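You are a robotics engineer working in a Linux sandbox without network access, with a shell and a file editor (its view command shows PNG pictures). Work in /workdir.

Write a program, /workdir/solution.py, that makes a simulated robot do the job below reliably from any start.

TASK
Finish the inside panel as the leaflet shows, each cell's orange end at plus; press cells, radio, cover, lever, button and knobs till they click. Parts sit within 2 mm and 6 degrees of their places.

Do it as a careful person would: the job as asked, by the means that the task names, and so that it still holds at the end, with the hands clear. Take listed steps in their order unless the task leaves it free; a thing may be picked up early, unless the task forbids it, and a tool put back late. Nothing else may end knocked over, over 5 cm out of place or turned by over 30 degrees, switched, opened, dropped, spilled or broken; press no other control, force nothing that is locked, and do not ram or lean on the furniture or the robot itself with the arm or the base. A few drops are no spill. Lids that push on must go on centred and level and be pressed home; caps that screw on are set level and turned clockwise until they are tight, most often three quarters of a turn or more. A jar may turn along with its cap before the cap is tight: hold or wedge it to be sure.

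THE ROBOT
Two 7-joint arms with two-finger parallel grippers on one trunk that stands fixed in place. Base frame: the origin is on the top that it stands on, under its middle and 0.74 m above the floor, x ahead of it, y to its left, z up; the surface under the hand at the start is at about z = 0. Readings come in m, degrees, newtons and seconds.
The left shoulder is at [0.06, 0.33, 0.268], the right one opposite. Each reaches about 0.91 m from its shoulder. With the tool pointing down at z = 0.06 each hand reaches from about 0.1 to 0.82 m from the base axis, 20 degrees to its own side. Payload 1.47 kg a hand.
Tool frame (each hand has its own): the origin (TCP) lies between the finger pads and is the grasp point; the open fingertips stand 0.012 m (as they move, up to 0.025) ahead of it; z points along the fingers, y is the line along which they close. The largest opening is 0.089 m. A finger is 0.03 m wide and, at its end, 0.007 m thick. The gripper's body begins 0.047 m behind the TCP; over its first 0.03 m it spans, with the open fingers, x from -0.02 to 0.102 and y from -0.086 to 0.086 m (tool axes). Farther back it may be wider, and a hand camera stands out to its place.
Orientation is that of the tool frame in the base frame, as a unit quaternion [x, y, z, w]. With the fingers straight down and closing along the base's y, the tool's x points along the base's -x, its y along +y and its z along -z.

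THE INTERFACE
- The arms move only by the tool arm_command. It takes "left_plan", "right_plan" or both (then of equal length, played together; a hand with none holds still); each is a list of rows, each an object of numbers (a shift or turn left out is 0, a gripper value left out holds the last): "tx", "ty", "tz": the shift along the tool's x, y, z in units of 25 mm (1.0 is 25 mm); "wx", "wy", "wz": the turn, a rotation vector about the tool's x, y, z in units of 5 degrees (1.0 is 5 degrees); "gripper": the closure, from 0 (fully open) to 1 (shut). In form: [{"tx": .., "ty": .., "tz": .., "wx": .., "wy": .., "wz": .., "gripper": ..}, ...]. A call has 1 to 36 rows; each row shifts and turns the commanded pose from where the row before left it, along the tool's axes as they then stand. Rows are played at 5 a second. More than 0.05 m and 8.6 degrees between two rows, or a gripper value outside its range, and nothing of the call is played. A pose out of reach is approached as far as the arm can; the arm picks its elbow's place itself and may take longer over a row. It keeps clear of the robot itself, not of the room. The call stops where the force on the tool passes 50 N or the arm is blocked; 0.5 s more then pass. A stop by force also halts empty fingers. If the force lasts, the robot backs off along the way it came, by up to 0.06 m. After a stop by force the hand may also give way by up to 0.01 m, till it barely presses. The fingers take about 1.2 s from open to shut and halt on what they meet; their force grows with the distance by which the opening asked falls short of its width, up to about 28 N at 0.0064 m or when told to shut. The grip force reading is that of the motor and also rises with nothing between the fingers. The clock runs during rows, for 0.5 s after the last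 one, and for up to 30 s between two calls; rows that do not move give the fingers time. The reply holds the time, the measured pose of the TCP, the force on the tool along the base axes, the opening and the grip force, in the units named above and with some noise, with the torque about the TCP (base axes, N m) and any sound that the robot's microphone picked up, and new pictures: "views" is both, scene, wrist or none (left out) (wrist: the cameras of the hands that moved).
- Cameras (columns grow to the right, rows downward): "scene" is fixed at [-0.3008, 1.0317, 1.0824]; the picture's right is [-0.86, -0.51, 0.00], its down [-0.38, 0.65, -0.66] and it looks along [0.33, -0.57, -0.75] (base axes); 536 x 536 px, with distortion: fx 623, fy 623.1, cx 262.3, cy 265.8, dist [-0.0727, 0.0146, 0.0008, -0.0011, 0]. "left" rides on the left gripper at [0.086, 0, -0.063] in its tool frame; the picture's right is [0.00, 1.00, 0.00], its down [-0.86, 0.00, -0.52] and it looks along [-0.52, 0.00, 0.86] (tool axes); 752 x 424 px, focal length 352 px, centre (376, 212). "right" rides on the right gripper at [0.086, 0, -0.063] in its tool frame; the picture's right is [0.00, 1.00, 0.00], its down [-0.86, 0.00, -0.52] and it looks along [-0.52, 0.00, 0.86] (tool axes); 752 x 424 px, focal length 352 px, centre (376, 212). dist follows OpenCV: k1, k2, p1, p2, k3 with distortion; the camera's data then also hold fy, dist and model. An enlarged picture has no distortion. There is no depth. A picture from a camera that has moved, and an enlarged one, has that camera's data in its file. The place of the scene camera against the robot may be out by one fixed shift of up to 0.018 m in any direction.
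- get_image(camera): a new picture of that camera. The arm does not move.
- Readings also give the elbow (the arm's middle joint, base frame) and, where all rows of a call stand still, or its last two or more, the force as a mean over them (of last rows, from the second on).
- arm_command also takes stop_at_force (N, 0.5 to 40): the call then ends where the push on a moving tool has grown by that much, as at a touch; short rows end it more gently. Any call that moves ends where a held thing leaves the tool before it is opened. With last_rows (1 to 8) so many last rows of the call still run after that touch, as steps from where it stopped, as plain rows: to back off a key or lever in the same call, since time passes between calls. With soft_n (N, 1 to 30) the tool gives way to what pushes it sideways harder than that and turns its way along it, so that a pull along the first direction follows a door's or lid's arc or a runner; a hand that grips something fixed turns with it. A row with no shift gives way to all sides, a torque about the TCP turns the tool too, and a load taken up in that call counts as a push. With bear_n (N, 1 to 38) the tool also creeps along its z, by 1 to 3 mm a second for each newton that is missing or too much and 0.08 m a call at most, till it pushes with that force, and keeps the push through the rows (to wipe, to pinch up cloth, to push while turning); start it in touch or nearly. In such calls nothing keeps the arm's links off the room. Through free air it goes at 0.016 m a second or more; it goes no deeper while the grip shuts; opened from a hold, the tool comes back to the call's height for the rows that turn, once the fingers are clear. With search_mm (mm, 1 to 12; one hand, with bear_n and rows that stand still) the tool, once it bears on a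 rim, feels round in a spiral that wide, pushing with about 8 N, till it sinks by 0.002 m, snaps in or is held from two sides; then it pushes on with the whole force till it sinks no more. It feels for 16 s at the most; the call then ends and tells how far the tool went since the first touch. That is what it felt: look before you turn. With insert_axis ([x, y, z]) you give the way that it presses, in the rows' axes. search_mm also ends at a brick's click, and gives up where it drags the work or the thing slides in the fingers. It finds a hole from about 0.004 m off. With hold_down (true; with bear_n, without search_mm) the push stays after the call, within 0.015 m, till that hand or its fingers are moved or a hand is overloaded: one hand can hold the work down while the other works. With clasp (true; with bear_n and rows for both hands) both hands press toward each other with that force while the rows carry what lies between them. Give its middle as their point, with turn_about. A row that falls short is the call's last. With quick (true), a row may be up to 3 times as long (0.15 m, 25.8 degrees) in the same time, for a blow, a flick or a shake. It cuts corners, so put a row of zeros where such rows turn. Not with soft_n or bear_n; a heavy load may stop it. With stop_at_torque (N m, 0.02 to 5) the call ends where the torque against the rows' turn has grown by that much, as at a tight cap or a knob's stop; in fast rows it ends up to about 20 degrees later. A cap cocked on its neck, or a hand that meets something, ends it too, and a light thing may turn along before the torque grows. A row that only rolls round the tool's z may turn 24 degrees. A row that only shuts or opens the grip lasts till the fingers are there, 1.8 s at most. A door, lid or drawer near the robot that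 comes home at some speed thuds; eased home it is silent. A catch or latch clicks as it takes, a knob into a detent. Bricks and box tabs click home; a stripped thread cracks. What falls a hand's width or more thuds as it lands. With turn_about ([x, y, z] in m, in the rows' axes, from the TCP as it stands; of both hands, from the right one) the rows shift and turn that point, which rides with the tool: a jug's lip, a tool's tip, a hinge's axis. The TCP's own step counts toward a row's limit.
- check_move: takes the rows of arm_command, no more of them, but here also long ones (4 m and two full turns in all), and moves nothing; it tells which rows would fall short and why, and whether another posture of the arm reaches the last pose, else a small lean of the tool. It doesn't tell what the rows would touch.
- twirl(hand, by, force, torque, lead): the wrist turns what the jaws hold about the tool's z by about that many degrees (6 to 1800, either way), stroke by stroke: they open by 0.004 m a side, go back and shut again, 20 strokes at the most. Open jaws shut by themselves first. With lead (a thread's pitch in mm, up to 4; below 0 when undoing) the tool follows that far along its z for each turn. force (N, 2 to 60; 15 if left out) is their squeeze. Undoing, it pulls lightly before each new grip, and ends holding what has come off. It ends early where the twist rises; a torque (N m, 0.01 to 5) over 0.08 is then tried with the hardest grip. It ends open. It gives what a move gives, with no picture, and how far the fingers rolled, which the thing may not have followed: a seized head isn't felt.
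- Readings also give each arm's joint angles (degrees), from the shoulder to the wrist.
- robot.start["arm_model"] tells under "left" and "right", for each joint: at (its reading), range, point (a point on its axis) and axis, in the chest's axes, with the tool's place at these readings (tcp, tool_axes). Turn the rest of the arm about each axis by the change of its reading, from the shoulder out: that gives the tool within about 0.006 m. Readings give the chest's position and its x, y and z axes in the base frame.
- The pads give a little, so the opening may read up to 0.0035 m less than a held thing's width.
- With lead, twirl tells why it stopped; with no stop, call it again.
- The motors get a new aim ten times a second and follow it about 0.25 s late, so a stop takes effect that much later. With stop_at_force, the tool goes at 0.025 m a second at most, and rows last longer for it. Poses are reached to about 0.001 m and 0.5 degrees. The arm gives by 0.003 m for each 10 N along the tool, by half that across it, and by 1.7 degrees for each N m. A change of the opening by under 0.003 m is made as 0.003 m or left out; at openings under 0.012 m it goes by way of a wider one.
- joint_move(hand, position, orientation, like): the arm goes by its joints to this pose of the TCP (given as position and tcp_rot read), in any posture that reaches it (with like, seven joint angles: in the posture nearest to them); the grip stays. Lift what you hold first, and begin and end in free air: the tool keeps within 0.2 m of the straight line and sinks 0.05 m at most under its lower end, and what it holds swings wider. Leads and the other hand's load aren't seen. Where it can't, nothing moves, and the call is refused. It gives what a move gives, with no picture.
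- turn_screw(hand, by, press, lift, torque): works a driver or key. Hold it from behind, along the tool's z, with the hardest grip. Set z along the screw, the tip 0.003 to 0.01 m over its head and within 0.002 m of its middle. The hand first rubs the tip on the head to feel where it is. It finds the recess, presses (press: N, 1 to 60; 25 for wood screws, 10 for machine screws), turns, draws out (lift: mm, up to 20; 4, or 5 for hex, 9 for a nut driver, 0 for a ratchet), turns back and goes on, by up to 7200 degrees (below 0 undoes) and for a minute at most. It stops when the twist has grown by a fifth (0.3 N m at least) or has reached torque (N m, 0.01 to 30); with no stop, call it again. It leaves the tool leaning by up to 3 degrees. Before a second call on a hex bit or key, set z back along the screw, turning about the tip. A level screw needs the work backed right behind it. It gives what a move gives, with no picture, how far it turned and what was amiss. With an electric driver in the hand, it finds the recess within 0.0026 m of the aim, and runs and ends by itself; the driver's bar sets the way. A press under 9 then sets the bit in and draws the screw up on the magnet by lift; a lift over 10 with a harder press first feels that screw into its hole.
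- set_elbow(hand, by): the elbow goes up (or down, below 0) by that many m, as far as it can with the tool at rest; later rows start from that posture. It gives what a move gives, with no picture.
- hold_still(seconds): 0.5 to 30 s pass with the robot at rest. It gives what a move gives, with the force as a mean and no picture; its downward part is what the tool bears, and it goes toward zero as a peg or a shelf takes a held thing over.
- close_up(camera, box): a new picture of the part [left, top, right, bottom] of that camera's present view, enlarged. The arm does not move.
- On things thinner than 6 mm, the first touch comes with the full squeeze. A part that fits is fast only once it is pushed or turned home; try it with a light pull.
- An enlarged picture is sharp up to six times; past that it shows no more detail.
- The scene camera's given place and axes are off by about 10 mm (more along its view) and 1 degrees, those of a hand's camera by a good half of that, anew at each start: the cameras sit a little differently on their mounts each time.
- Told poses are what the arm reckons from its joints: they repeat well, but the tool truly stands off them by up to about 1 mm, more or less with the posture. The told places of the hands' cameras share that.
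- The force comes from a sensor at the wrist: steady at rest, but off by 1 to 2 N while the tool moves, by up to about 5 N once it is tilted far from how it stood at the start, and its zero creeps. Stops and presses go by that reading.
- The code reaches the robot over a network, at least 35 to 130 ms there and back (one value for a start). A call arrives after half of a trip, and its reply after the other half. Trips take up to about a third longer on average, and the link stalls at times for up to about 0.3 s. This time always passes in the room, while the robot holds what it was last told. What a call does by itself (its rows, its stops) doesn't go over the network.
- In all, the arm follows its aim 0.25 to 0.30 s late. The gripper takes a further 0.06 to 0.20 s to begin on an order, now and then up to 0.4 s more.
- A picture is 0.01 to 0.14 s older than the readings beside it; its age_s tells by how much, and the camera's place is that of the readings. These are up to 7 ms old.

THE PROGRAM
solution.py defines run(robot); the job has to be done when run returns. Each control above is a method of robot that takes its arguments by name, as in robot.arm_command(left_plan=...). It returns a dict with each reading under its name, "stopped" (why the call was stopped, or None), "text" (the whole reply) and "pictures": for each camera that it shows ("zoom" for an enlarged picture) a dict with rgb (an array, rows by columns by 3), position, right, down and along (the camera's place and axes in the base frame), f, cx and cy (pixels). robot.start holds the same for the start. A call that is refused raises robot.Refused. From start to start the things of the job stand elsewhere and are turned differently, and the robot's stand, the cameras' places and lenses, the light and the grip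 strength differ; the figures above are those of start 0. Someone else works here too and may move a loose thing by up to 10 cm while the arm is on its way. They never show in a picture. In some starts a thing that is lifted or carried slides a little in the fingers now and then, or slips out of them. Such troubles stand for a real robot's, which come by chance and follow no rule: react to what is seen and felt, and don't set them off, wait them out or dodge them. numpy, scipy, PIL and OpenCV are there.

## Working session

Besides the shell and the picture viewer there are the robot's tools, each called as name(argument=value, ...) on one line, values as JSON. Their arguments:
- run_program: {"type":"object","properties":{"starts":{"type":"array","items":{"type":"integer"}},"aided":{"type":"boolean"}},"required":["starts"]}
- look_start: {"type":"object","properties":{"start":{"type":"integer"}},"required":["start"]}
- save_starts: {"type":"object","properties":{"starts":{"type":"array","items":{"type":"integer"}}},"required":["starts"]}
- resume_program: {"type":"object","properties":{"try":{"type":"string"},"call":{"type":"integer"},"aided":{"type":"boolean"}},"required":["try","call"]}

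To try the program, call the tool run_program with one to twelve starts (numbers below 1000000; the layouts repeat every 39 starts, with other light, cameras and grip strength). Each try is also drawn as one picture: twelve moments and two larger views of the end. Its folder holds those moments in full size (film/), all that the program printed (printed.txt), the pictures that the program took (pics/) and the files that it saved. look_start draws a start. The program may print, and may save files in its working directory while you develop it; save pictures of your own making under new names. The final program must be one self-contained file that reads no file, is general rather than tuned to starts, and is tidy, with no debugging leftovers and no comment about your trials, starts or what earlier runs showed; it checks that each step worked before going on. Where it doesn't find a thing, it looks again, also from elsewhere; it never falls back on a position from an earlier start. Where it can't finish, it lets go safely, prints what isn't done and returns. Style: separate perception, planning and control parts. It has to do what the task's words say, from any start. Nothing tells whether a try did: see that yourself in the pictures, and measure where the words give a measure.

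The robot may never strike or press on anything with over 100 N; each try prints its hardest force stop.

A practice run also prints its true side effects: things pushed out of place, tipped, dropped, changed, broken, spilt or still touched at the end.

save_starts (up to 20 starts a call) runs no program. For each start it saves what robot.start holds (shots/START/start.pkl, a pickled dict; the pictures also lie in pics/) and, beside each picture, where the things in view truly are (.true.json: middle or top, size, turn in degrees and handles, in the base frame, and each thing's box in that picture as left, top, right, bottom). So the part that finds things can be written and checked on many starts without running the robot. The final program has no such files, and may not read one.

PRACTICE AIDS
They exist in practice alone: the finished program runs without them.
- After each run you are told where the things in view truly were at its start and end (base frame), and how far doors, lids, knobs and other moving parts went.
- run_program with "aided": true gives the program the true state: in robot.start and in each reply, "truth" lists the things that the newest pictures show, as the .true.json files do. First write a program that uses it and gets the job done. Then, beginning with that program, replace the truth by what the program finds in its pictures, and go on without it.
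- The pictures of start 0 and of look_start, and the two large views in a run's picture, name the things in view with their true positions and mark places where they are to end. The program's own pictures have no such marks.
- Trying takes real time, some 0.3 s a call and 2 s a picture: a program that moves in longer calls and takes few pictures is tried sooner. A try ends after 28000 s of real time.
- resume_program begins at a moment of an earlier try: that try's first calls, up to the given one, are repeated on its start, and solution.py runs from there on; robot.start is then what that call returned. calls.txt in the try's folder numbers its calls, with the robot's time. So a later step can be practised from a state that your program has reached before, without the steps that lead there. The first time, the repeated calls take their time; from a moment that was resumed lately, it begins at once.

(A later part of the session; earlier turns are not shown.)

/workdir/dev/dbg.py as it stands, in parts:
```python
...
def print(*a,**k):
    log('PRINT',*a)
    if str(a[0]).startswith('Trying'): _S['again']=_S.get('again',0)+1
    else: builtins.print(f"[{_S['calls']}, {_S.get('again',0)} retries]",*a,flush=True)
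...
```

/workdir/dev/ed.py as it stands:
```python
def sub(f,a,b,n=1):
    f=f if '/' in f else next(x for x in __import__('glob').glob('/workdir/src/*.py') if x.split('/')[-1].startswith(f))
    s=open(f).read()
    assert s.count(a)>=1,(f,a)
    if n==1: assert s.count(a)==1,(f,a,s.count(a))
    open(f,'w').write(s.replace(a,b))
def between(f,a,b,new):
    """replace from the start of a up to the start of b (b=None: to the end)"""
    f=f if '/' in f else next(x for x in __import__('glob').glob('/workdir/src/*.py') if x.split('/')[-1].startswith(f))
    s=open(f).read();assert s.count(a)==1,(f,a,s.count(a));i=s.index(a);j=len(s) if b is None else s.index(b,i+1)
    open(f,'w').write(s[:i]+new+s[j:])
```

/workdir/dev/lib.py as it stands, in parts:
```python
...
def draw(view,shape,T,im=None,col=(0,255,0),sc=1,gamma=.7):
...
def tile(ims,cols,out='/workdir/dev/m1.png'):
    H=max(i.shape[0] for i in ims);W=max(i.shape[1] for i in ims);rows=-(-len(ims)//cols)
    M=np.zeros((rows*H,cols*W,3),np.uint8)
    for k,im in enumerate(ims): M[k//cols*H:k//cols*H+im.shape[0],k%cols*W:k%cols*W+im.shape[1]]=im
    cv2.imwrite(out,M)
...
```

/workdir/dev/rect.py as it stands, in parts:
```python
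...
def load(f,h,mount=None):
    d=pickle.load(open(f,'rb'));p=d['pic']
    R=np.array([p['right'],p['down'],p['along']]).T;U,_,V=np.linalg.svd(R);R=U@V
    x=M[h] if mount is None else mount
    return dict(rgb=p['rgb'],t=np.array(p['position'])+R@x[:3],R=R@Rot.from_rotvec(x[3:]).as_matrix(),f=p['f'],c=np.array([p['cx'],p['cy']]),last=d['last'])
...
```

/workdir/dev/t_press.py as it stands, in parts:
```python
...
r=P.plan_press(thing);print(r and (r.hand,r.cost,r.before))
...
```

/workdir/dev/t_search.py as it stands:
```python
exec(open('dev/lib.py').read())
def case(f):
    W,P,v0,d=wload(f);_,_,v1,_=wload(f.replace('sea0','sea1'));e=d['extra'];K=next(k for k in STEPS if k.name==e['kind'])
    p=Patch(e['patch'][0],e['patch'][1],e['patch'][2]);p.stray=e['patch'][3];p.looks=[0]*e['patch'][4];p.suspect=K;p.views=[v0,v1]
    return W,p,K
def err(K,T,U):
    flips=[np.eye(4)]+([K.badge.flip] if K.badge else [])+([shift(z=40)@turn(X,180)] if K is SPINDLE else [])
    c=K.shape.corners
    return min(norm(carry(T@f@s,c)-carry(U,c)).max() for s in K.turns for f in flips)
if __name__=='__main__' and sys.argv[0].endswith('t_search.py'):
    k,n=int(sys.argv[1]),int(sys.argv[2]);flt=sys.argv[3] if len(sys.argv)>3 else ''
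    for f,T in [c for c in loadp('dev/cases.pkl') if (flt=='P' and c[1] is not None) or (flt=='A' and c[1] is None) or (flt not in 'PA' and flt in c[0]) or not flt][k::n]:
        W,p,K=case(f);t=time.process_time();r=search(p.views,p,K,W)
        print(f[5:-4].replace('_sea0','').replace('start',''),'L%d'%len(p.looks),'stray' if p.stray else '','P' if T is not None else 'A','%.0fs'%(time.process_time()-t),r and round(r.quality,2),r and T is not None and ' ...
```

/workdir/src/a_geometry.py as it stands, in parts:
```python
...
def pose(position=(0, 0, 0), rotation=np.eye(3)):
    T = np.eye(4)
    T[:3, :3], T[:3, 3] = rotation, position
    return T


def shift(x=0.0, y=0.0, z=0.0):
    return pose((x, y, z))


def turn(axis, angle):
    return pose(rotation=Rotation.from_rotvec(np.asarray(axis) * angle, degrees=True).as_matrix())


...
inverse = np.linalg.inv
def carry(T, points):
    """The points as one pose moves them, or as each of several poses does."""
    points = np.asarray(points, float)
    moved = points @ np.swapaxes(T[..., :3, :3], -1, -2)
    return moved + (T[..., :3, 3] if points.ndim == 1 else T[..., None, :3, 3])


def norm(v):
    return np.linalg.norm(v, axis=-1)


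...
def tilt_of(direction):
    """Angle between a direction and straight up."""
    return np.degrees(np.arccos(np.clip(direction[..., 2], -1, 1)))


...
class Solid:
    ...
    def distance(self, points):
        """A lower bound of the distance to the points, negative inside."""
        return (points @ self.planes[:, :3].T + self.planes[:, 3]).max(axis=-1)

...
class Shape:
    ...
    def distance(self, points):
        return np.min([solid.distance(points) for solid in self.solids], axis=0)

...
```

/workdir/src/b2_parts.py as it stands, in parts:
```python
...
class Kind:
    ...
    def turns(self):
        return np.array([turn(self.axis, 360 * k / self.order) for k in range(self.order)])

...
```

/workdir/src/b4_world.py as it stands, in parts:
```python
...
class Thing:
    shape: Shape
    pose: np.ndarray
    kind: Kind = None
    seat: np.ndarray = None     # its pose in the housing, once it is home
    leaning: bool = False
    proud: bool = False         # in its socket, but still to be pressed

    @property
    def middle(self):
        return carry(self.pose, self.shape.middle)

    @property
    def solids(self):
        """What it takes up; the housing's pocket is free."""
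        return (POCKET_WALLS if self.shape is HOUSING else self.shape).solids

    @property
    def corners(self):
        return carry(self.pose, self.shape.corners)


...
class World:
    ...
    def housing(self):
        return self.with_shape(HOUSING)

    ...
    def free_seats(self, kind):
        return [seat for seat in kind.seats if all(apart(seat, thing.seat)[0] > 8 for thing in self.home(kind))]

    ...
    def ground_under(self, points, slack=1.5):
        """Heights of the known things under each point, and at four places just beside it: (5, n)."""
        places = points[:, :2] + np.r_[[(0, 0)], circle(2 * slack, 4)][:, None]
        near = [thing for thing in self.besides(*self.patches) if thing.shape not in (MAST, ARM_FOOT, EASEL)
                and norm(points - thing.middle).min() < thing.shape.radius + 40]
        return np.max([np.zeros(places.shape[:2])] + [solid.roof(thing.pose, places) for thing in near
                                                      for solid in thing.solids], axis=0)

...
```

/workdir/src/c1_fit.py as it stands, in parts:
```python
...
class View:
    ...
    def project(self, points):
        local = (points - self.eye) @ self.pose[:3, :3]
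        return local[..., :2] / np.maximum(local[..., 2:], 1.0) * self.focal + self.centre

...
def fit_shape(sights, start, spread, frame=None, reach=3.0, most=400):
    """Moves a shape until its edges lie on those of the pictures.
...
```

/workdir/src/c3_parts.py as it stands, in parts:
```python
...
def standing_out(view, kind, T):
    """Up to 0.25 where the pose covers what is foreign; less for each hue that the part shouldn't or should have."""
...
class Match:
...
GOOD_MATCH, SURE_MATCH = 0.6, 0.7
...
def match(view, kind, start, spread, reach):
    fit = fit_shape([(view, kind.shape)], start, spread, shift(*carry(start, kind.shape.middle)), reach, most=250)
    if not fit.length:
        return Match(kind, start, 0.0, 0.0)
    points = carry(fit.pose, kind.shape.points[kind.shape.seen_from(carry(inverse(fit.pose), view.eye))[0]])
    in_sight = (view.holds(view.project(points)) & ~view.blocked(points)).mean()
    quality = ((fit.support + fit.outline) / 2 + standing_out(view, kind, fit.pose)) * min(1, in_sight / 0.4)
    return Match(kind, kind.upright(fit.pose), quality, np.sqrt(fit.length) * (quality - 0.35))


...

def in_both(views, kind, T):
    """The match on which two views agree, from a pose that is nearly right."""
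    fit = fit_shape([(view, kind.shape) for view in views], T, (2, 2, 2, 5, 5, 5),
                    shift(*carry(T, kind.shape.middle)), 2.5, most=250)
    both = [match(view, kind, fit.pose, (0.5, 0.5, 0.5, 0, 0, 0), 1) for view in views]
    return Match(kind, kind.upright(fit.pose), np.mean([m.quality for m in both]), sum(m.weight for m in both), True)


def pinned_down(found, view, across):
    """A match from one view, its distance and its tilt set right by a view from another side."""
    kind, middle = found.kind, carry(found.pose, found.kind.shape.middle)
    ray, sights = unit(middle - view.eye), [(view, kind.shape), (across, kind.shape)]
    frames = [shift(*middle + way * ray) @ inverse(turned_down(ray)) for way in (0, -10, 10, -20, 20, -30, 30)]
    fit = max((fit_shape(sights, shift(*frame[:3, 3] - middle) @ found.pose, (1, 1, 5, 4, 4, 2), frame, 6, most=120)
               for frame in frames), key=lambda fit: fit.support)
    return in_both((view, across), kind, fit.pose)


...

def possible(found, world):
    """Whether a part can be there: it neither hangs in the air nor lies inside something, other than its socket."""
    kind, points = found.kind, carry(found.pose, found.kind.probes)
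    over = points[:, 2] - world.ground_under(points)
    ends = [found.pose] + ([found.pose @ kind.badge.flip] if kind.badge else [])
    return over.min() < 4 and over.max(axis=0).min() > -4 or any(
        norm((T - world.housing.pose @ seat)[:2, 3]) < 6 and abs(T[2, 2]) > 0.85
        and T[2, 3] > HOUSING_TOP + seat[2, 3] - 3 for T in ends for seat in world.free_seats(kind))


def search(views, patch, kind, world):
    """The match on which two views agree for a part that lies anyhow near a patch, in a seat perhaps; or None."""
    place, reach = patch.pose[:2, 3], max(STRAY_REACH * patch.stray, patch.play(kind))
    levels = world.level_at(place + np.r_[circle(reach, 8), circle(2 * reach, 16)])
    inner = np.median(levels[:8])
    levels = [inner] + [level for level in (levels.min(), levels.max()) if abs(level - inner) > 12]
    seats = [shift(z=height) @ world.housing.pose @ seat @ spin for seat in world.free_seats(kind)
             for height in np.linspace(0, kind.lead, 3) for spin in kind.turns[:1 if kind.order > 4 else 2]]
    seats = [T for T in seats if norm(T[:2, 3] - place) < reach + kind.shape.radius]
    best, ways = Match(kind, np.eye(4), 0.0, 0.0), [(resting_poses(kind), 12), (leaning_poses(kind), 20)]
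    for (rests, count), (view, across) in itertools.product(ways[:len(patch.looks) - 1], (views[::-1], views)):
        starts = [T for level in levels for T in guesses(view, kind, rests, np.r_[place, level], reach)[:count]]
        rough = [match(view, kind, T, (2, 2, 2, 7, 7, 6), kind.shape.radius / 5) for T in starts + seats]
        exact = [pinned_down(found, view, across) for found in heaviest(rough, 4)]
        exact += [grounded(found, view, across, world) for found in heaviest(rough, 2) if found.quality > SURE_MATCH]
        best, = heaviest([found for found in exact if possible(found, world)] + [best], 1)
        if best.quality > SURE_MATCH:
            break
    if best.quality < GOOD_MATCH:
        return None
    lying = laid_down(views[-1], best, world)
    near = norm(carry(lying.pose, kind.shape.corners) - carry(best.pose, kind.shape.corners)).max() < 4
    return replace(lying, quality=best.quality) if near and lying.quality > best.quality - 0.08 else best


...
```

```bash
cd /workdir; cat src/e3_scout.py; cat src/f_job.py
```

```text
# ======================================================================================
# Control: looking
# ======================================================================================

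class Scout:
    """Takes the pictures that keep the world's record of the table true."""
    BEARINGS = (95, 40, -15, -70)

    def __init__(self, mover):
        self.mover, self.rig, self.planner, self.world = mover, mover.rig, mover.planner, mover.world
        self.mount_support = {hand: 0.0 for hand in OTHER}
        self.surveys = 0
        self.remedies = []      # what is left to try should the part in work be missed
        self.doubt = 5          # the misfit up to which a patch is worth a look for it
        self.hunches = []       # matches for it that were too weak to act on at once

    def look(self, hand, points=None, margin=4.0, ignoring=()):
        """A view that knows what stands in it."""
        view = self.rig.look(hand, points, margin)
        view.blockers = [(finger_shape(round(self.world.gaps[whose])),
                          view.tool if whose == hand else self.rig.tool(whose)) for whose in OTHER]
        view.blockers += [(thing.shape, thing.pose) for thing in self.world.besides(*ignoring) if thing.kind]
        return view

    def look_at_table(self, hand, thing, margin):
        """A close view of something that lies about; the board under it is set right on the way."""
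        world, view = self.world, self.look(hand, thing.corners, margin, ignoring=[thing])
        boards = [board for board in world.furniture if board.shape in BOARDS]
        for board in boards:
            if board.shape.distance(carry(inverse(board.pose), thing.middle)) < 30:
                fit = fit_shape([(view, board.shape)], board.pose, (2, 2, 0, 0, 0, 0.5), shift(*thing.middle), 4)
                board.pose = fit.pose if fit.support > 0.35 else board.pose
        grounds = [other.shape for other in world.home(*STEPS) if other.kind is not CELL]
        view.foreign = foreign(view, world.furniture)
        view.taken = view.cover([item for item in view.blockers if item[0] not in grounds], 1).astype(np.float32)
        if isinstance(thing, Patch) and thing.suspect in PALE:
            view.taken[view.cover([(PEGS, board.pose) for board in boards if board.shape is PARTS_BOARD], 1)] = 1
        view.blockers += [(other.shape, other.pose) for other in world.furniture
                          if other.shape in (*BOARDS, MAST, ARM_FOOT)]
        view.blockers.append((POCKET_WALLS, world.housing.pose @ SUNKEN))
        return view

    def calibrate(self, hand, open_view):
        views, gaps = [open_view], [self.world.gaps[hand]]
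        for gap in (62, 35, 12):
            self.rig.set_gap(hand, gap, pause=1)
            views.append(self.rig.look(hand))
            gaps.append(self.world.gaps[hand])
        mount, support = find_mount(views, gaps)
        if support > self.mount_support[hand]:
            self.rig.mounts[hand], self.mount_support[hand] = mount, support

    def overviews(self):
        """Views of the whole table, from other places at each survey."""
        views, aside = [], (0, 14, -14)[self.surveys % 3]
        for hand in OTHER:
            mine = []
            for bearing in self.BEARINGS[::-SIDE[hand]]:
                try:
                    self.mover.take_up(self.planner.plan_overview(hand, min(bearing + aside, 100)))
                except Blocked:
                    continue
                mine.append(self.look(hand))
                if self.mount_support[hand] < 0.52:
                    self.calibrate(hand, mine[-1])
            if (gains := find_gains(mine)) is not None:
                self.rig.gains[hand] = gains
            for view in mine:
                view.pose, view.gains = view.tool @ self.rig.mounts[hand], self.rig.gains[hand]
            views += mine
        if not views:
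            raise Blocked('no camera could be brought over the table')
        return views

    def survey(self, keen=False):
        """Forgets where all loose things are and charts the table anew."""
        world = self.world
        unseen = [] if world.with_shape(EASEL) else [Thing(AHEAD, np.eye(4))]
        boards = [thing for thing in world.things if thing.shape in BOARDS]
        for thing in world.loose(*STEPS):
            if world.level_at(thing.middle[None, :2]) > BOARD_TOP + 1:
                world.lose(thing.kind, thing.pose)
        charted = [patch for patch in world.patches if patch.pose[2, 3] < BOARD_TOP + 1]
        world.things = world.besides(*world.loose(*STEPS), *charted) + unseen
        try:
            views = self.overviews()
        finally:
            world.things = world.besides(*unseen)
        self.surveys += 1
        world.table, found = find_furniture(views, world.besides(*boards, *world.patches))
        world.things = world.besides(*(world.with_shape(thing.shape) for thing in found)) + found
        if world.with_shape(PARTS_BOARD) and not world.home(SPINDLE):
            world.things.append(Thing(SPINDLE.shape, world.with_shape(PARTS_BOARD).pose @ shift(*HOLDER), SPINDLE))
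        world.things += Chart(views, world.besides(*world.patches)).patches(world.table, keen)

    def watcher(self, patch):
        """The hand whose camera has a good view of a patch from where it is, if any."""
        for hand in OTHER:
            camera = self.rig.tool(hand) @ self.rig.mounts[hand]
            local = carry(inverse(camera), patch.corners)
            in_frame = (np.abs(local[:, :2] / local[:, 2:] + (0, 0.2)) < (0.8, 0.35)).all()
            slant = tilt_of(unit(camera[:3, 3] - patch.middle))
            well_placed = in_frame and 150 < local[:, 2].mean() < 380 and 12 < slant < 42
            if well_placed and self.planner.in_sight(patch, camera[:3, 3]):
                return hand
        return None

    def face(self, patch):
        """Brings a camera to a new side of the patch; the hand is returned."""
        hand = None if patch.looks else self.watcher(patch)
        patch.looks.append(np.zeros(2))
        if not hand:
            stand = self.planner.plan_look(patch)
            self.mover.take_up(stand)
            hand = stand.hand
        patch.looks[-1] = unit((carry(self.rig.tool(hand), CAMERA[:3, 3]) - patch.middle)[:2])
        return hand

    def chart_from(self, hand):
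        """What this hand's camera shows of the table besides the things that are known."""
        return Chart([self.look(hand)], self.world.besides(*self.world.patches))

    def look_round(self, hand, patch):
        """Charts the table round a place where a part is missed; whatever is new there may be that part."""
        world, chart = self.world, self.chart_from(hand)
        for new in chart.patches(world.table):
            away = norm((new.middle - patch.middle)[:2])
            known = any(norm((new.middle - old.middle)[:2]) < 20 for old in world.patches if old is not patch)
            if STRAY_REACH / 2 < away < 220 and new.size[1] < 220 and not known:
                new.suspect, new.stray = patch.suspect, True
                world.things.append(new)
        around = patch.middle[:2] + circle(STRAY_REACH)
        would_show = not (patch.suspect in PALE and world.level_at(around).any())
        if would_show and chart.bare[chart.inside(around)].mean() > 0.9:
            world.things.remove(patch)

    def identify(self, patch, wanted):
        """The part at a patch, or None. One view will do for a part that rests where the survey saw it."""
        kinds, again = sorted(filter(self.world.free_seats, STEPS), key=patch.misfit), len(patch.views) > 1
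        kinds = [kind for kind in kinds if patch.misfit(kind) < patch.misfit(kinds[0]) + (4 if again else 1.3)]
        found = None if patch.stray else recognise(patch.views[-1], patch, kinds, self.world)
        patch.suspect = found.kind if found else patch.suspect
        if found and not found.leaning:
            return self.oriented(found, patch)
        kind = patch.suspect or (wanted if wanted in kinds[:4] else None)
        found = search(patch.views, patch, kind, self.world) if kind and again else None
        if found and found.quality > SURE_MATCH:
            return self.oriented(found, patch)
        if found and kind is wanted:
            self.hunches.append(right_way_round(patch.views, found) or found)
        return None

    def oriented(self, found, patch):
        """The match with its ends the right way round; if the views don't tell, None, and a better look is prepared."""
        turned = right_way_round(patch.views if found.leaning else patch.views[-1:], found)
        if not turned:
            if patch.stray:
                self.world.things = self.world.besides(*self.world.strays(found.kind))
                patch = self.world.mark(found.kind, found.pose)
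            patch.toward = found.pose[:2, :3] @ found.kind.badge.facing
        return turned

    def enter(self, found):
        """Puts a part on record in place of the patches that it explains."""
        thing = Thing(found.kind.shape, found.pose, found.kind, leaning=found.leaning)
        outline = cv2.convexHull(thing.corners[:, :2].astype(np.float32))
        explained = [patch for patch in self.world.patches
                     if cv2.pointPolygonTest(outline, tuple(patch.middle[:2]), True) > -8]
        self.world.things = self.world.besides(*explained, *self.world.strays(found.kind)) + [thing]

    def inspect(self, patch, wanted=None):
        """Looks at a patch from close by; it may turn out to be a part or, after three looks, none."""
        if len(patch.looks) >= 3:
            self.world.things.remove(patch)
            return
        hand = self.face(patch)
        if patch.stray and not patch.views:
            self.look_round(hand, patch)
        if patch not in self.world.things:
            return
        margin = STRAY_REACH + 10 if patch.stray or (patch.views and not patch.suspect) else 14
        patch.views = patch.views[-1:] + [self.look_at_table(hand, patch, margin)]
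        if found := self.identify(patch, wanted):
            self.world.things.remove(patch)
            self.enter(found)
            if (patch.size > Patch.of(found.kind, found.pose).size + 12).any():
                self.world.things += self.rest_of(patch, hand)

    def rest_of(self, patch, hand):
        """What the parts on record leave unexplained of a patch, shadows apart: parts that touch make one patch."""
        return [rest for rest in self.chart_from(hand).patches(self.world.table)
                if rest.size[0] > 9 and (rest.hues['blue'] < 0.8 or self.world.unfinished(RADIO))
                and patch.shape.distance(carry(inverse(patch.pose), rest.middle)) < 3]

    def suspect_boards(self, kind):
        """A pale part on a board doesn't show on a chart: each piece of the boards has to be searched."""
        for board in (thing for thing in self.world.furniture if thing.shape in BOARDS and kind in PALE):
            reach = np.maximum(board.shape.high[:2] - 35, 0)
            for x, y, _ in lattice((*-reach, 0), (*reach, 0), 2 * STRAY_REACH):
                self.world.lose(kind, board.pose @ shift(x, y))

    def suspect_housing(self, kind):
        """Nor does what has fallen on the housing or its fixture."""
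        for y in (-125, -60, 0, 60, 125):
            self.world.lose(kind, self.world.housing.pose @ shift(y=y))

    def follow_hunch(self, times=1):
        """Takes the best of the weak matches for the part, if it has come up so many times at one place."""
        def elsewhere(found):
            return [other for other in self.hunches if apart(other.pose, found.pose)[0] > 10]

        repeated = [found for found in self.hunches if len(self.hunches) - len(elsewhere(found)) >= times]
        for best in heaviest(repeated, 1):
            self.hunches = elsewhere(best)
            self.enter(best)

    def expect(self, kind):
        """Starts afresh on the ways to find a part of this kind."""
        self.hunches, self.doubt = [], 5
        self.remedies = [self.survey, lambda: self.follow_hunch(times=2), lambda: self.suspect_boards(kind),
                         lambda: self.suspect_housing(kind), lambda: self.survey(keen=True)] + [self.follow_hunch] * 3

    def find(self, kind):
        """A loose part of the kind, with what lies round it known too."""
        world = self.world
        while not world.loose(kind) or world.strays(kind):
            if likely := [patch for patch in world.patches if patch.misfit(kind) < self.doubt]:
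                with contextlib.suppress(Blocked):
                    self.inspect(min(likely, key=lambda patch: patch.misfit(kind) + len(patch.looks) / 2), kind)
            elif self.remedies:
                self.doubt = np.inf
                self.remedies.pop(0)()
            else:
                raise GiveUp(f'the {kind.name} is nowhere to be seen')
        thing = max(world.loose(kind), key=lambda thing: round(thing.middle[2] / 10))
        while near := [patch for patch in world.patches if len(patch.looks) < 2
                       and norm(patch.middle - thing.middle) < patch.shape.radius + thing.shape.radius + 45]:
            self.inspect(near[0])
        return thing
# ======================================================================================
# The job
# ======================================================================================

class Job:
    MOVES = 30                  # the most that are spent on one part
    CRAMPED = 30.0              # from this cost on, a part is pushed into the open before it is taken

    def __init__(self, robot):
        self.world = World(robot.start)
        self.rig, self.planner = Rig(robot, self.world), Planner(self.world)
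        self.mover = Mover(self.rig, self.planner)
        self.scout = Scout(self.mover)
        self.fitter = Fitter(self.scout)
        self.adopted = False    # whether the part in work was last pressed where it had fallen
        self.pushes, self.fresh_starts = 0, 4

    def holder(self):
        return next((hand for hand, load in self.world.loads.items() if load), None)

    def get_bearings(self):
        for hand in OTHER:
            tool = self.rig.tool(hand)
            self.rig.slide(hand, shift(z=max(0, 330 - tool[2, 3])) @ tool, step=40)
        for _ in range(3):
            self.scout.survey()
            if self.world.housing and self.world.with_shape(EASEL):
                return
        if not self.world.housing:
            raise GiveUp('the housing is nowhere to be seen')

    def fetch(self, kind, place):
        thing = self.scout.find(kind)
        seat = seat_under(kind, thing.pose, self.world)
        stand = self.planner.plan_take(thing, place) if seat is None or self.adopted else None
        self.adopted = not stand and seat is not None
        cramped = not stand or (stand.cost > self.CRAMPED and not thing.leaning)
        if cramped and seat is None and self.pushes < 3 and (way_out := self.planner.plan_push(thing)):
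            self.pushes += 1
            self.fitter.push(thing, *way_out)
        elif stand:
            self.fitter.take(thing, stand)
        elif self.adopted:
            self.fitter.adopt(thing, seat)
        elif self.fresh_starts:
            self.fresh_starts, self.planner.refused = self.fresh_starts - 1, []
            self.scout.survey()
        else:
            raise GiveUp(f'no way was found to take the {kind.name}')

    def advance(self, kind):
        """The next move that brings a part nearer to its seat."""
        if self.world.riders and self.world.home(CARRIER):
            return self.world.reseat(*self.world.home(CARRIER))
        if proud := [thing for thing in self.world.home(kind) if thing.proud]:
            return self.fitter.press(proud[0])
        hand, place = self.holder(), self.world.housing.pose @ self.world.free_seats(kind)[0]
        if not hand:
            return self.fetch(kind, place)
        self.scout.expect(kind)
        if self.world.loads[hand].sound:
            if stand := self.planner.plan_put(hand, place):
                return self.fitter.insert(stand)
            if stands := self.planner.plan_exchange(hand, place):
                return self.fitter.exchange(*stands)
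        return self.fitter.set_down(hand)

    def install(self, kind):
        """Fills one more seat of the kind, unless an earlier step comes undone meanwhile."""
        before = self.world.unfinished(kind)
        self.planner.refused, self.adopted, self.pushes = [], False, 0
        self.scout.expect(kind)
        for _ in range(self.MOVES):
            try:
                self.advance(kind)
            except Setback as setback:
                print(f'Trying again: {setback}.')
            if self.world.unfinished(kind) < before or self.world.due() is not kind:
                return
        raise GiveUp(f'the {kind.name} could not be fitted')

    def assemble(self):
        for _ in range(2 * sum(len(kind.seats) for kind in STEPS)):
            if not self.world.due():
                return
            self.install(self.world.due())
        raise GiveUp('the parts did not stay in their seats')

    def finish(self):
        """Leaves the hands empty and clear."""
        for step in (lambda: self.holder() and self.fitter.set_down(self.holder()), self.mover.park) * 2:
            with contextlib.suppress(Setback):
                step()


def run(robot):
    job = Job(robot)
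    try:
        job.get_bearings()
        job.assemble()
        print('All parts are fitted.')
    except Exception as reason:
        missing = [kind.name for kind in STEPS if job.world.unfinished(kind)]
        print(f'Stopped, as {reason}. Not fitted: {", ".join(missing)}.')
    finally:
        job.finish()
```

```bash
cd /workdir; cp -r src /tmp/src_046; cat > /tmp/e.py <<'EOF'
exec(open('/workdir/dev/ed.py').read())
sub('c3','''    leaning: bool = False


GOOD_MATCH''','''    leaning: bool = False
    weakest: float = 0.0        # see Fit


GOOD_MATCH''')
sub('c3','''np.sqrt(fit.length) * (quality - 0.35))
''','''np.sqrt(fit.length) * (quality - 0.35), False, fit.weakest)
''')
between('c3','def in_both(','def pinned_down(','''def in_both(views, kind, T):
    """The match on which two views agree, from a pose that is nearly right. Edges all of one way prove little."""
    fit = fit_shape([(view, kind.shape) for view in views], T, (2, 2, 2, 5, 5, 5),
                    shift(*carry(T, kind.shape.middle)), 2.5, most=250)
    both = [match(view, kind, fit.pose, (0.5, 0.5, 0.5, 0, 0, 0), 1) for view in views]
    quality, weakest = np.mean([(found.quality, found.weakest) for found in both], axis=0)
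    doubt = max(0.0, 0.25 - weakest)
    return Match(kind, kind.upright(fit.pose), quality - doubt, sum(found.weight for found in both) * (1 - 3 * doubt),
                 True, weakest)


''')
between('c3','def possible(','def search(','''def possible(found, world):
    """Whether a part can be there: it neither hangs in the air nor lies inside something, other than its socket."""
    kind, points = found.kind, carry(found.pose, found.kind.probes)
    over = points[:, 2] - world.ground_under(points)
    sunk = points[over.max(axis=0) < -4]
    sockets = [inverse(world.housing.pose @ seat) for seat in world.free_seats(kind)]
    ends = [found.pose] + ([found.pose @ kind.badge.flip] if kind.badge else [])
    upright = any(norm((back @ T)[:2, 3]) < 6 and abs(T[2, 2]) > 0.85 and (back @ T)[2, 3] > -3
                  for T in ends for back in sockets)
    return upright or over.min() < 4 and (
        not len(sunk) or any(kind.shape.distance(carry(back, sunk)).max() < 3 for back in sockets))


def at_sockets(kind, world):
    """Rough poses for a part that has fallen into a free socket, squarely or cocked in its mouth."""
    seats = [world.housing.pose @ seat @ spin for seat in world.free_seats(kind)
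             for spin in kind.turns[:1 if kind.order > 4 else 2]]
    middle = kind.shape.middle
    cocked = [shift(*middle) @ turn(axis, angle) @ shift(*-middle) for axis in (X, Y) for angle in (-35, 35)]
    return ([shift(z=height) @ T for T in seats for height in np.linspace(0, kind.lead, 3)]
            + [shift(z=kind.lead / 2) @ T @ tilt for T in seats[:1] for tilt in cocked])


''')
sub('c3','''    seats = [shift(z=height) @ world.housing.pose @ seat @ spin for seat in world.free_seats(kind)
             for height in np.linspace(0, kind.lead, 3) for spin in kind.turns[:1 if kind.order > 4 else 2]]
    seats = [T for T in seats if norm(T[:2, 3] - place) < reach + kind.shape.radius]
''','''    seats = [T for T in at_sockets(kind, world) if norm(T[:2, 3] - place) < reach + kind.shape.radius]
''')
EOF
python3 /tmp/e.py; awk 'length>120' src/*.py; ls runs/046_start278/*sea0*radio*.pkl; cat dev/lib.py | head -30
```

```text
runs/046_start278/v0083_sea0_radio.pkl
runs/046_start278/v0085_sea0_radio.pkl
runs/046_start278/v0093_sea0_radio.pkl
runs/046_start278/v0105_sea0_radio.pkl
runs/046_start278/v0164_sea0_radio.pkl
runs/046_start278/v0181_sea0_radio.pkl
runs/046_start278/v0183_sea0_radio.pkl
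runs/046_start278/v0185_sea0_radio.pkl
runs/046_start278/v0187_sea0_radio.pkl
runs/046_start278/v0189_sea0_radio.pkl
runs/046_start278/v0191_sea0_radio.pkl
runs/046_start278/v0205_sea0_radio.pkl
runs/046_start278/v0207_sea0_radio.pkl
runs/046_start278/v0239_sea0_radio.pkl
runs/046_start278/v0263_sea0_radio.pkl
runs/046_start278/v0270_sea0_radio.pkl
runs/046_start278/v0273_sea0_radio.pkl
runs/046_start278/v0285_sea0_radio.pkl
runs/046_start278/v0287_sea0_radio.pkl
runs/046_start278/v0291_sea0_radio.pkl
runs/046_start278/v0293_sea0_radio.pkl
runs/046_start278/v0304_sea0_radio.pkl
runs/046_start278/v0311_sea0_radio.pkl
runs/046_start278/v0317_sea0_radio.pkl
runs/046_start278/v0322_sea0_radio.pkl
runs/046_start278/v0324_sea0_radio.pkl
runs/046_start278/v0328_sea0_radio.pkl
runs/046_start278/v0330_sea0_radio.pkl
runs/046_start278/v0332_sea0_radio.pkl
runs/046_start278/v0343_sea0_radio.pkl
runs/046_start278/v0351_sea0_radio.pkl
runs/046_start278/v0354_sea0_radio.pkl
runs/046_start278/v0356_sea0_radio.pkl
runs/046_start278/v0362_sea0_radio.pkl
runs/046_start278/v0364_sea0_radio.pkl
runs/046_start278/v0397_sea0_radio.pkl
runs/046_start278/v0400_sea0_radio.pkl
runs/046_start278/v0418_sea0_radio.pkl
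runs/046_start278/v0421_sea0_radio.pkl
runs/046_start278/v0438_sea0_radio.pkl
runs/046_start278/v0440_sea0_radio.pkl
runs/046_start278/v0442_sea0_radio.pkl
runs/046_start278/v0445_sea0_radio.pkl
import pickle,glob,sys,os,time
for _f in sorted(glob.glob('/workdir/src/*.py')): exec(compile(open(_f).read(),_f,'exec'))
np.set_printoptions(precision=2,suppress=True,linewidth=170)
def loadp(f): return pickle.load(open(f,'rb'))
def draw(view,shape,T,im=None,col=(0,255,0),sc=1,gamma=.7):
    if im is None:
        im=(255*(view.rgb/255.)**gamma).astype(np.uint8)[:,:,::-1].copy()
        if sc!=1: im=cv2.resize(im,None,fx=sc,fy=sc,interpolation=cv2.INTER_CUBIC)
    i,rim=shape.seen_from(carry(inverse(T),view.eye));P=carry(T,shape.points[i]);P=P[~view.blocked(P)]
    for u in (view.project(P)+.5)*sc-.5:
        u=np.round(u).astype(int)
        if 0<=u[0]<im.shape[1] and 0<=u[1]<im.shape[0]: im[u[1],u[0]]=col
    return im
def tile(ims,cols,out='/workdir/dev/m1.png'):
    H=max(i.shape[0] for i in ims);W=max(i.shape[1] for i in ims);rows=-(-len(ims)//cols)
    M=np.zeros((rows*H,cols*W,3),np.uint8)
    for k,im in enumerate(ims): M[k//cols*H:k//cols*H+im.shape[0],k%cols*W:k%cols*W+im.shape[1]]=im
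    cv2.imwrite(out,M)
def label(im,t): cv2.putText(im,str(t),(3,14),0,.45,(0,255,255),1);return im
def vload(f):
    d=loadp(f if f.endswith('pkl') else glob.glob(f+'*.pkl')[0]);v=View.__new__(View)
    v.tool,v.pose,v.focal,v.centre,v.rgb=d['tool'],d['pose'],d['focal'],d['centre'],d['rgb'];v.size=np.array(v.rgb.shape[1::-1]);v.gains=d.get('gains',np.ones(3))
    v.hand=d['hand'];v.readings=d['readings']
    v.blockers=[(finger_shape(round(1000*d['readings'][v.hand+'_finger_gap'])),v.tool)];return v
def refine(fn,p,V,Ts,fixed=(),rounds=4,spread=(1,1,1,.25,.25,.25),first=2.5):
    p=dict(p);S=fn(p);keys=[k for k in p if k not in fixed]
    def merit(S,sg):
        tot=0;n=0
        for v,T in zip(V,Ts):
            e=edge_evidence(v,S,T,T,1.2,900)
```

```bash
cd /workdir; cat > /tmp/t1.py <<'EOF'
import sys
sys.argv=['x']+sys.argv[1:]
exec(open('/workdir/dev/t_search.py').read())
for n in sys.argv[1:]:
    f='runs/046_start278/v%s_sea0_radio.pkl'%n
    W,p,K=case(f);t=time.process_time();r=search(p.views,p,K,W)
    print(n,'L',len(p.looks),p.pose[:2,3],'%.0fs'%(time.process_time()-t),r and (round(r.quality,2),round(r.weakest,2),carry(r.pose,K.shape.middle),round(tilt_of(r.pose[:3,2]))),flush=True)
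EOF
export OMP_NUM_THREADS=1; (python3 /tmp/t1.py 0083 0189 0093 0181 0185 0205 > /tmp/o1 2>&1 &) ; python3 /tmp/t1.py 0085 0191 0105 0183 0187 0207; sleep 8; cat /tmp/o1
```

```text
0085 L 3 [270.  111.1] 11s (np.float64(0.98), np.float64(0.78), array([270.61, 110.47,  39.91]), 36)
0191 L 3 [269.97  25.86] 26s (np.float64(0.74), np.float64(0.33), array([314.  ,  11.46,  39.76]), 89)
0105 L 3 [47.85 41.68] 39s None
0183 L 2 [269.79  90.86] 14s (np.float64(0.75), np.float64(0.4), array([270.38, 109.68,  40.77]), 39)
0187 L 2 [269.47 210.86] 23s None
0207 L 3 [314.5   20.76] 158s None
0083 L 2 [270.  111.1] 11s (np.float64(0.96), np.float64(0.75), array([270.51, 110.32,  39.69]), 36)
0189 L 2 [269.29 275.86] 26s None
0093 L 2 [47.85 41.68] 15s None
0181 L 2 [269.97  25.86] 25s None
0185 L 2 [269.63 150.86] 13s (np.float64(0.77), np.float64(0.44), array([272.46, 110.81,  36.36]), 36)
0205 L 2 [314.5   20.76] 29s None
```

```bash
cd /workdir; cat > /tmp/t2.py <<'EOF'
import sys
sys.argv=['x']+sys.argv[1:]
exec(open('/workdir/dev/t_search.py').read())
ims=[]
for n in sys.argv[1:]:
    f='runs/046_start278/v%s_sea0_radio.pkl'%n
    W,p,K=case(f);r=search(p.views,p,K,W)
    for v in p.views:
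        m=match(v,K,r.pose,(.5,.5,.5,0,0,0),1);print(m.quality,m.weakest,m.weight,standing_out(v,K,r.pose))
        im=draw(v,K.shape,r.pose);c=v.project(carry(r.pose,K.shape.middle)).astype(int)
        ims.append(im[max(0,c[1]-130):c[1]+130,max(0,c[0]-170):c[0]+170])
tile(ims,2)
EOF
export OMP_NUM_THREADS=1; (python3 dev/t_search.py 0 3 P > /tmp/oP 2>&1 &); python3 /tmp/t2.py 0191 0083
```

```text
0.6739704178266034 0.1900943408762846 3.5675173959237267 0.13469543021835595
0.7221197539340509 0.17216382145817194 3.8685138592980084 0.12781248082151292
0.9093980130192956 0.6602633337904811 5.769584671319295 0.12313589774466532
1.000895116295132 0.837915487428351 6.925385489402223 0.1234738490086698
```

View /workdir/dev/m1.png

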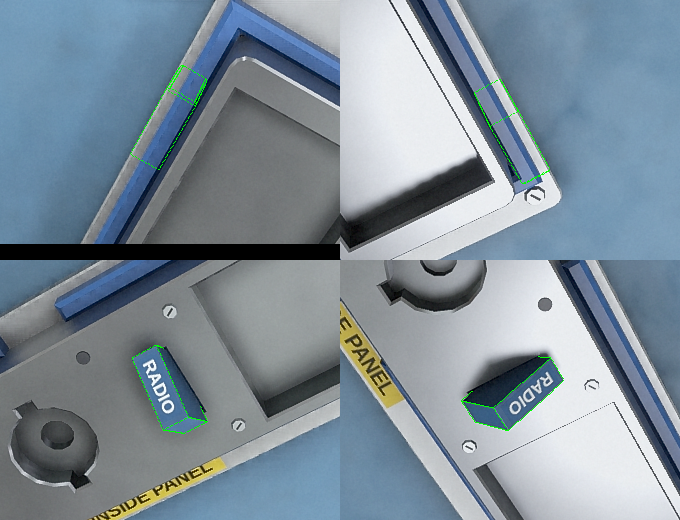

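```bash
cd /workdir; pkill -f t_search.py; python3 - <<'EOF'
import pickle
c=pickle.load(open('dev/cases.pkl','rb'))
print(len(c),sum(x[1] is not None for x in c))
EOF
sed -i "s/r and round(r.quality,2),r and T/r and round(r.quality,2),r and 'w%.2f'%r.weakest,r and T/" dev/t_search.py
sed -i 's/return replace(lying, quality=best.quality) if near/return replace(lying, quality=best.quality, weakest=best.weakest) if near/' src/c3_parts.py
export OMP_NUM_THREADS=1; (timeout 500 python3 dev/t_search.py 0 2 P > /tmp/oP0 2>&1 &); timeout 500 python3 dev/t_search.py 1 2 P > /tmp/oP1 2>&1; sleep 5; cat /tmp/oP0 /tmp/oP1 | sort
```

```text
114 52
026_78/v0053_radio L2 stray P 7s 0.89 w0.76 err 1.6
026_78/v0055_radio L3 stray P 8s 0.9 w0.72 err 2.1
026_79/v0057_radio L2 stray P 8s 0.95 w0.73 err 0.8
026_79/v0059_radio L2 stray P 8s 0.91 w0.68 err 1.3
026_80/v0041_radio L2  P 8s 0.84 w0.62 err 0.5
026_80/v0269_cassette L2 stray P 16s 0.79 w0.53 err 1.1
026_83/v0287_lever L2  P 15s 0.87 w0.63 err 1.4
029_121/v0073_radio L2 stray P 8s 0.92 w0.68 err 0.7
029_121/v0152_carrier L2 stray P 24s 0.77 w0.59 err 2.7
029_121/v0370_cassette L2 stray P 15s 0.85 w0.63 err 0.9
029_125/v0302_cover L2 stray P 12s 0.9 w0.57 err 0.7
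029_126/v0108_carrier L2 stray P 36s 0.74 w0.51 err 1.3
029_126/v0326_lever L2  P 15s 0.86 w0.57 err 3.7
029_127/v0217_cell L2 stray P 8s 0.84 w0.61 err 0.2
029_147/v0394_button L2 stray P 10s 0.96 w0.73 err 0.5
029_147/v0443_privacy_knob L2  P 13s 0.95 w0.70 err 1.1
031_166/v0394_button L2 stray P 8s 0.74 w0.68 err 1.6
031_168/v0267_cassette L2 stray P 48s 0.76 w0.50 err 0.5
031_170/v0277_lever L2  P 16s 0.9 w0.71 err 0.9
031_172/v0392_button L2 stray P 8s 0.7 w0.66 err 0.4
031_174/v0365_button L2 stray P 9s 0.97 w0.75 err 1.0
031_175/v0099_carrier L2 stray P 21s 0.77 w0.61 err 0.4
032_180/v0236_cover L2 stray P 14s 0.92 w0.65 err 1.0
032_180/v0254_cover L2 stray P 12s 0.92 w0.56 err 0.8
032_182/v0087_radio L2 stray P 9s 0.85 w0.66 err 0.9
032_182/v0091_radio L3 stray P 9s 0.84 w0.64 err 0.7
032_182/v0324_cover L2 stray P 14s 0.94 w0.68 err 0.5
032_182/v0400_lever L2  P 15s 0.94 w0.67 err 1.2
032_182/v0574_thumb_knob L2 stray P 22s 0.84 w0.53 err 0.4
032_183/v0301_lever L2  P 16s 1.0 w0.69 err 1.3
032_185/v0234_cover L2 stray P 13s 0.86 w0.52 err 1.5
032_187/v0281_lever L2  P 14s 1.0 w0.71 err 3.0
032_188/v0261_cassette L2 stray P 15s 0.78 w0.55 err 1.2
032_189/v0066_radio L2 stray P 7s 0.97 w0.76 err 0.8
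032_189/v0069_radio L3 stray P 7s 0.91 w0.76 err 1.1
032_189/v0349_cover L2 stray P 46s 0.66 w0.43 err 111.9
032_189/v0364_cover L2 stray P 13s 0.94 w0.70 err 0.9
032_190/v0066_radio L2 stray P 8s 0.88 w0.70 err 1.1
032_190/v0071_radio L3 stray P 8s 0.87 w0.66 err 0.0
032_190/v0367_radio L2 stray P 10s 0.88 w0.65 err 1.1
032_190/v0470_radio L2 stray P 9s 0.83 w0.73 err 0.9
032_190/v0488_radio L3 stray P 10s 0.84 w0.66 err 0.3
032_191/v0247_cover L2 stray P 22s 0.85 w0.65 err 1.5
032_191/v0296_cassette L2 stray P 16s 0.88 w0.68 err 0.8
032_191/v0391_button L2 stray P 9s 0.88 w0.72 err 0.5
032_191/v0470_thumb_knob L2 stray P 14s 0.82 w0.54 err 1.4
032_193/v0105_carrier L2 stray P 27s 0.84 w0.65 err 0.4
032_193/v0377_lever L2  P 15s 0.85 w0.58 err 2.7
032_193/v0401_lever L2 stray P 18s 0.83 w0.63 err 3.2
032_193/v0429_lever L2  P 28s 0.85 w0.58 err 2.7
```

```bash
cd /workdir; cat > /tmp/e.py <<'EOF'
exec(open('/workdir/dev/ed.py').read())
sub('c3',"doubt = max(0.0, 0.25 - weakest)","doubt = 0.6 * max(0.0, 0.42 - weakest)")
EOF
python3 /tmp/e.py; export OMP_NUM_THREADS=1; (python3 /tmp/t1.py 0083 0183 0185 0287 0291 0322 > /tmp/o1 2>&1 &) ; python3 /tmp/t1.py 0191 0285 0293 0324; sleep 8; cat /tmp/o1; cat src/e4_fitter.py
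```

```text
0191 L 3 [269.97  25.86] 115s (np.float64(0.69), np.float64(0.33), array([314.  ,  11.46,  39.76]), 89)
0285 L 2 [ 120.68 -239.24] 16s None
0293 L 2 [ 159.07 -250.68] 16s None
0324 L 2 [ 199.52 -202.32] 15s None
0083 L 2 [270.  111.1] 10s (np.float64(0.96), np.float64(0.75), array([270.51, 110.32,  39.69]), 36)
0183 L 2 [269.79  90.86] 13s (np.float64(0.74), np.float64(0.4), array([270.38, 109.68,  40.77]), 39)
0185 L 2 [269.63 150.86] 12s (np.float64(0.77), np.float64(0.44), array([272.46, 110.81,  36.36]), 36)
0287 L 3 [67.  1.] 49s None
0291 L 2 [187.09 -58.58] 15s None
0322 L 3 [ 159.07 -250.68] 49s None
# ======================================================================================
# Control: taking, passing, inserting and pressing
# ======================================================================================

class Fitter:
    """The work of the hands on one part."""

    def __init__(self, scout):
        self.scout, self.mover, self.rig = scout, scout.mover, scout.rig
        self.planner, self.world = scout.planner, scout.world
        self.earlier_clicks = 0     # those heard before the part in work came to its socket

    def wants_click(self, kind):
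        return kind.clicks and self.rig.clicks == self.earlier_clicks

    def held(self, hand):
        """The pose of the part in this hand."""
        return self.rig.tool(hand) @ self.world.loads[hand].in_tool

    def look_at_load(self, hand):
        load = self.world.loads[hand]
        view = self.scout.look(hand, carry(self.held(hand), load.kind.shape.corners), 8)
        load.in_tool = find_in_hand(view, view.tool, load)

    def close_on(self, stand):
        """Shuts the fingers and tells whether they hold the faces that they were meant to."""
        self.rig.set_gap(stand.hand, 0, pause=1)
        return abs(self.world.gaps[stand.hand] - stand.grip.width + 0.3) < 1.3

    def feel_for_cradle(self, stand):
        """A cell lies deep between two ribs: the half shut fingertips touch down on them."""
        hand = stand.hand
        self.rig.set_gap(hand, stand.grip.width + 3.5)
        self.rig.slide(hand, shift(z=-1.2) @ stand.tool, step=0.7, stop_at_force=3.5)
        self.rig.slide(hand, shift(z=0.4) @ self.rig.tool(hand))

    def take(self, thing, stand):
        """Lifts a loose part."""
        self.mover.take_up(stand)
        self.mover.check(stand, stand.tool, *stand.lift(stand.tool))
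        hand, kind = stand.hand, thing.kind
        seen = confirm(self.scout.look_at_table(hand, thing, 12), thing)
        if seen is not None and norm(carry(seen, kind.shape.corners) - thing.corners).max() > 3.5:
            thing.pose = seen
            raise Setback(f'the {kind.name} lies a little otherwise than it seemed')
        self.world.things.remove(thing)
        if seen is None:
            self.world.lose(kind, thing.pose)
            raise Setback(f'the {kind.name} is not where it was')
        try:
            stand = replace(stand, part=seen)
            target = shift(z=2.0 if kind is CELL else 0.0) @ stand.tool
            self.mover.reach(stand, target @ shift(z=-APPROACH * 0.6))
            self.mover.reach(stand, target, step=4, tolerance=2.2, stop_at_force=6)
            if kind is CELL:
                self.feel_for_cradle(stand)
            if not self.close_on(stand):
                self.planner.refused.append((hand, stand.tool))
                raise Setback(f'the fingers missed the {kind.name}')
        except Setback:
            self.rig.set_gap(hand, stand.opened)
            self.mover.withdraw(hand, APPROACH)
            self.world.lose(kind, seen)
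            raise
        self.world.loads[hand] = Load(kind, inverse(self.rig.tool(hand)) @ seen, self.world.gaps[hand])
        self.rig.slide(hand, *stand.lift(self.rig.tool(hand)), step=10, pause=1)
        self.look_at_load(hand)

    def push(self, thing, stand, move):
        """Slides a loose part along with the side of the shut fingers."""
        hand = stand.hand
        self.mover.take_up(stand)
        self.mover.check(stand, stand.tool, shift(*move) @ stand.tool)
        try:
            self.mover.reach(stand, stand.tool @ shift(z=-APPROACH * 0.6))
            self.mover.reach(stand, stand.tool, step=4, tolerance=2.2, stop_at_force=6)
            self.rig.slide(hand, shift(*move) @ stand.tool, step=4, stop_at_force=8)
            self.rig.slide(hand, shift(*-5 * unit(move)) @ self.rig.aims[hand])
        finally:
            self.world.things.remove(thing)
            self.world.lose(thing.kind, shift(*(self.rig.tool(hand) - stand.tool)[:2, 3]) @ thing.pose)
            self.mover.withdraw(hand, APPROACH, up=0)

    def exchange(self, giver, taker):
        """Passes a part from one hand to the other."""
        load = self.world.loads[giver.hand]
        self.mover.take_up(giver)
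        self.mover.take_up(taker)
        view = self.scout.look(taker.hand, carry(self.held(giver.hand), load.kind.shape.corners), 10)
        tool = self.rig.tool(giver.hand)
        taker = replace(taker, part=tool @ find_in_hand(view, tool, load, slack=2.5))
        try:
            self.mover.reach(taker, taker.tool @ shift(z=-APPROACH * 0.6))
            self.mover.reach(taker, taker.tool, step=4, tolerance=2.2, stop_at_force=4)
            if not self.close_on(taker):
                raise Setback(f'the {taker.hand} hand missed the {load.kind.name}')
        except Setback:
            self.planner.refused.append((taker.hand, taker.tool))
            self.rig.set_gap(taker.hand, taker.opened)
            self.mover.withdraw(taker.hand, APPROACH, up=0)
            raise
        self.world.loads[giver.hand] = None
        self.world.loads[taker.hand] = Load(load.kind, inverse(self.rig.tool(taker.hand)) @ taker.part,
                                            self.world.gaps[taker.hand])
        try:
            self.rig.set_gap(giver.hand, giver.opened, pause=1)
        finally:
            self.mover.withdraw(giver.hand, APPROACH, up=0)
        self.look_at_load(taker.hand)

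    def let_go(self, stand):
        self.world.loads[stand.hand] = None
        self.rig.set_gap(stand.hand, stand.opened, pause=1)
        self.mover.withdraw(stand.hand)

    def set_down(self, hand):
        """Lays the load on the mat, to be taken anew."""
        stand, kind = self.planner.plan_set_down(hand), self.world.loads[hand].kind
        self.mover.take_up(stand)
        self.rig.slide(hand, shift(z=stand.short - 1) @ stand.tool, step=2, stop_at_force=3)
        self.world.mark(kind, self.held(hand))
        self.let_go(stand)

    def aim(self, stand):
        """Looks at the part and at its socket from just above; the stand comes back with the exact seat."""
        hand, load, world = stand.hand, self.world.loads[stand.hand], self.world
        kind, seat = load.kind, inverse(world.housing.pose) @ stand.part
        self.mover.reach(stand, shift(z=kind.lead + 16) @ stand.tool)
        around = np.r_[carry(self.held(hand), kind.shape.corners), carry(stand.part, kind.shape.corners),
                       carry(world.housing.pose, block((-35, 35), (seat[1, 3],), (0,)))]
        views = [self.scout.look(hand), self.scout.look(hand, around, 6)]
        before, load.in_tool = load.in_tool, find_in_hand(views[1], views[1].tool, load)
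        if not np.less(apart(before, load.in_tool), (2.5, 5)).all():
            raise Setback(f'the {kind.name} has moved in the fingers')
        for view in views:
            view.blockers += [(kind.shape, view.tool @ load.in_tool), (POCKET_WALLS, world.housing.pose @ SUNKEN)]
        housing, part = find_socket(views, world.housing.pose, seat, next(iter(world.home(kind.base)), None))
        world.place_housing(housing)
        return replace(stand, part=part, grip=Grip(inverse(load.in_tool), load.width))

    def lower(self, stand):
        """Brings the part into its socket as far as the fingers may; returns its height over the seat."""
        hand, kind = stand.hand, self.world.loads[stand.hand].kind
        self.earlier_clicks = self.rig.clicks

        def height():
            return (self.held(hand) - stand.part)[2, 3]

        def sink(force, beyond, step):
            self.rig.slide(hand, shift(z=stand.short - beyond) @ stand.tool, step=step, stop_at_force=force)

        self.mover.reach(stand, shift(z=kind.lead + 3) @ stand.tool, step=8, tolerance=2)
        sink(6, 0 if stand.short else 3, 1.5)
        if height() > max(stand.short + 1, 0.6 * kind.lead):
            down = (self.rig.tool(hand)[:3, :3].T @ -Z).tolist()
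            self.rig.play(hand, [np.zeros(6)] * 4, bear_n=6, search_mm=3.5, insert_axis=down)
            aside = (self.held(hand) - stand.part)[:2, 3]
            if height() > kind.lead - 2.5 or norm(aside) > 4.5:
                raise Setback(f'the {kind.name} did not find its socket')
            stand = replace(stand, part=shift(*aside) @ stand.part)
        if height() > stand.short + 1 or (self.wants_click(kind) and not stand.short):
            sink(18, 1 if stand.short else 7, 1.5)
        if height() > max(stand.short + 2, 0.6 * kind.lead):
            raise Setback(f'the {kind.name} jammed in its socket')
        if height() < stand.short - 4 and self.wants_click(kind):
            # This deep, the fingers have no room to open and leave.
            self.rig.slide(hand, shift(z=stand.short - height()) @ self.rig.tool(hand), step=2)
        return height()

    def insert(self, stand):
        """Puts the load into its socket and lets it go there."""
        hand, kind = stand.hand, self.world.loads[stand.hand].kind
        self.mover.take_up(stand)
        try:
            stand = self.aim(stand)
            height = self.lower(stand)
        except Setback:
            self.rig.slide(hand, shift(z=kind.lead + HOVER) @ stand.tool, step=6)
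            raise
        self.world.things.append(Thing(kind.shape, stand.part, kind, seat=inverse(self.world.housing.pose) @ stand.part,
                                       proud=height > 1.2 or self.wants_click(kind)))
        self.let_go(stand)

    def adopt(self, thing, seat):
        """A part that has fallen squarely into a seat only has to be pressed."""
        thing.seat, thing.pose, thing.proud = seat, self.world.housing.pose @ seat, True
        self.earlier_clicks = self.rig.clicks

    def press(self, thing):
        """Presses a part home with the shut fingertips, ever harder until it clicks."""
        kind, stand = thing.kind, self.planner.plan_press(thing)
        self.mover.take_up(stand)
        self.mover.reach(stand, shift(z=kind.loose[-1] + 8) @ stand.tool)
        for force, step in ((14, 2), (28, 2), (40, 2), (40, 4)) if kind.clicks else ((8, 2), (22, 2)):
            self.rig.slide(stand.hand, shift(z=-3 - 0.4 * force) @ stand.tool, step=step, stop_at_force=force)
            height = (self.rig.tool(stand.hand) - stand.tool)[2, 3]
            if height < 1.5 and not self.wants_click(kind):
                break
        self.mover.withdraw(stand.hand)
        thing.proud = False
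        if height > 2.2 or (height < -2.2 and self.rig.clicks == self.earlier_clicks):
            if kind is CELL:
                self.check_carrier(stand.hand)
            self.world.things.remove(thing)
            self.world.lose(kind, thing.pose)
            raise Setback(f'the {kind.name} is not home')
        if self.wants_click(kind):
            print(f'The {kind.name} is down on its seat, but no click was heard.')

    def check_carrier(self, hand):
        """Nothing holds the carrier in its pocket: the work on a cell may have drawn it out."""
        carrier, = self.world.home(CARRIER)
        if confirm(self.scout.look_at_table(hand, carrier, 8), carrier) is None:
            self.world.unseat(carrier)
            raise Setback('the carrier has left its pocket')
```

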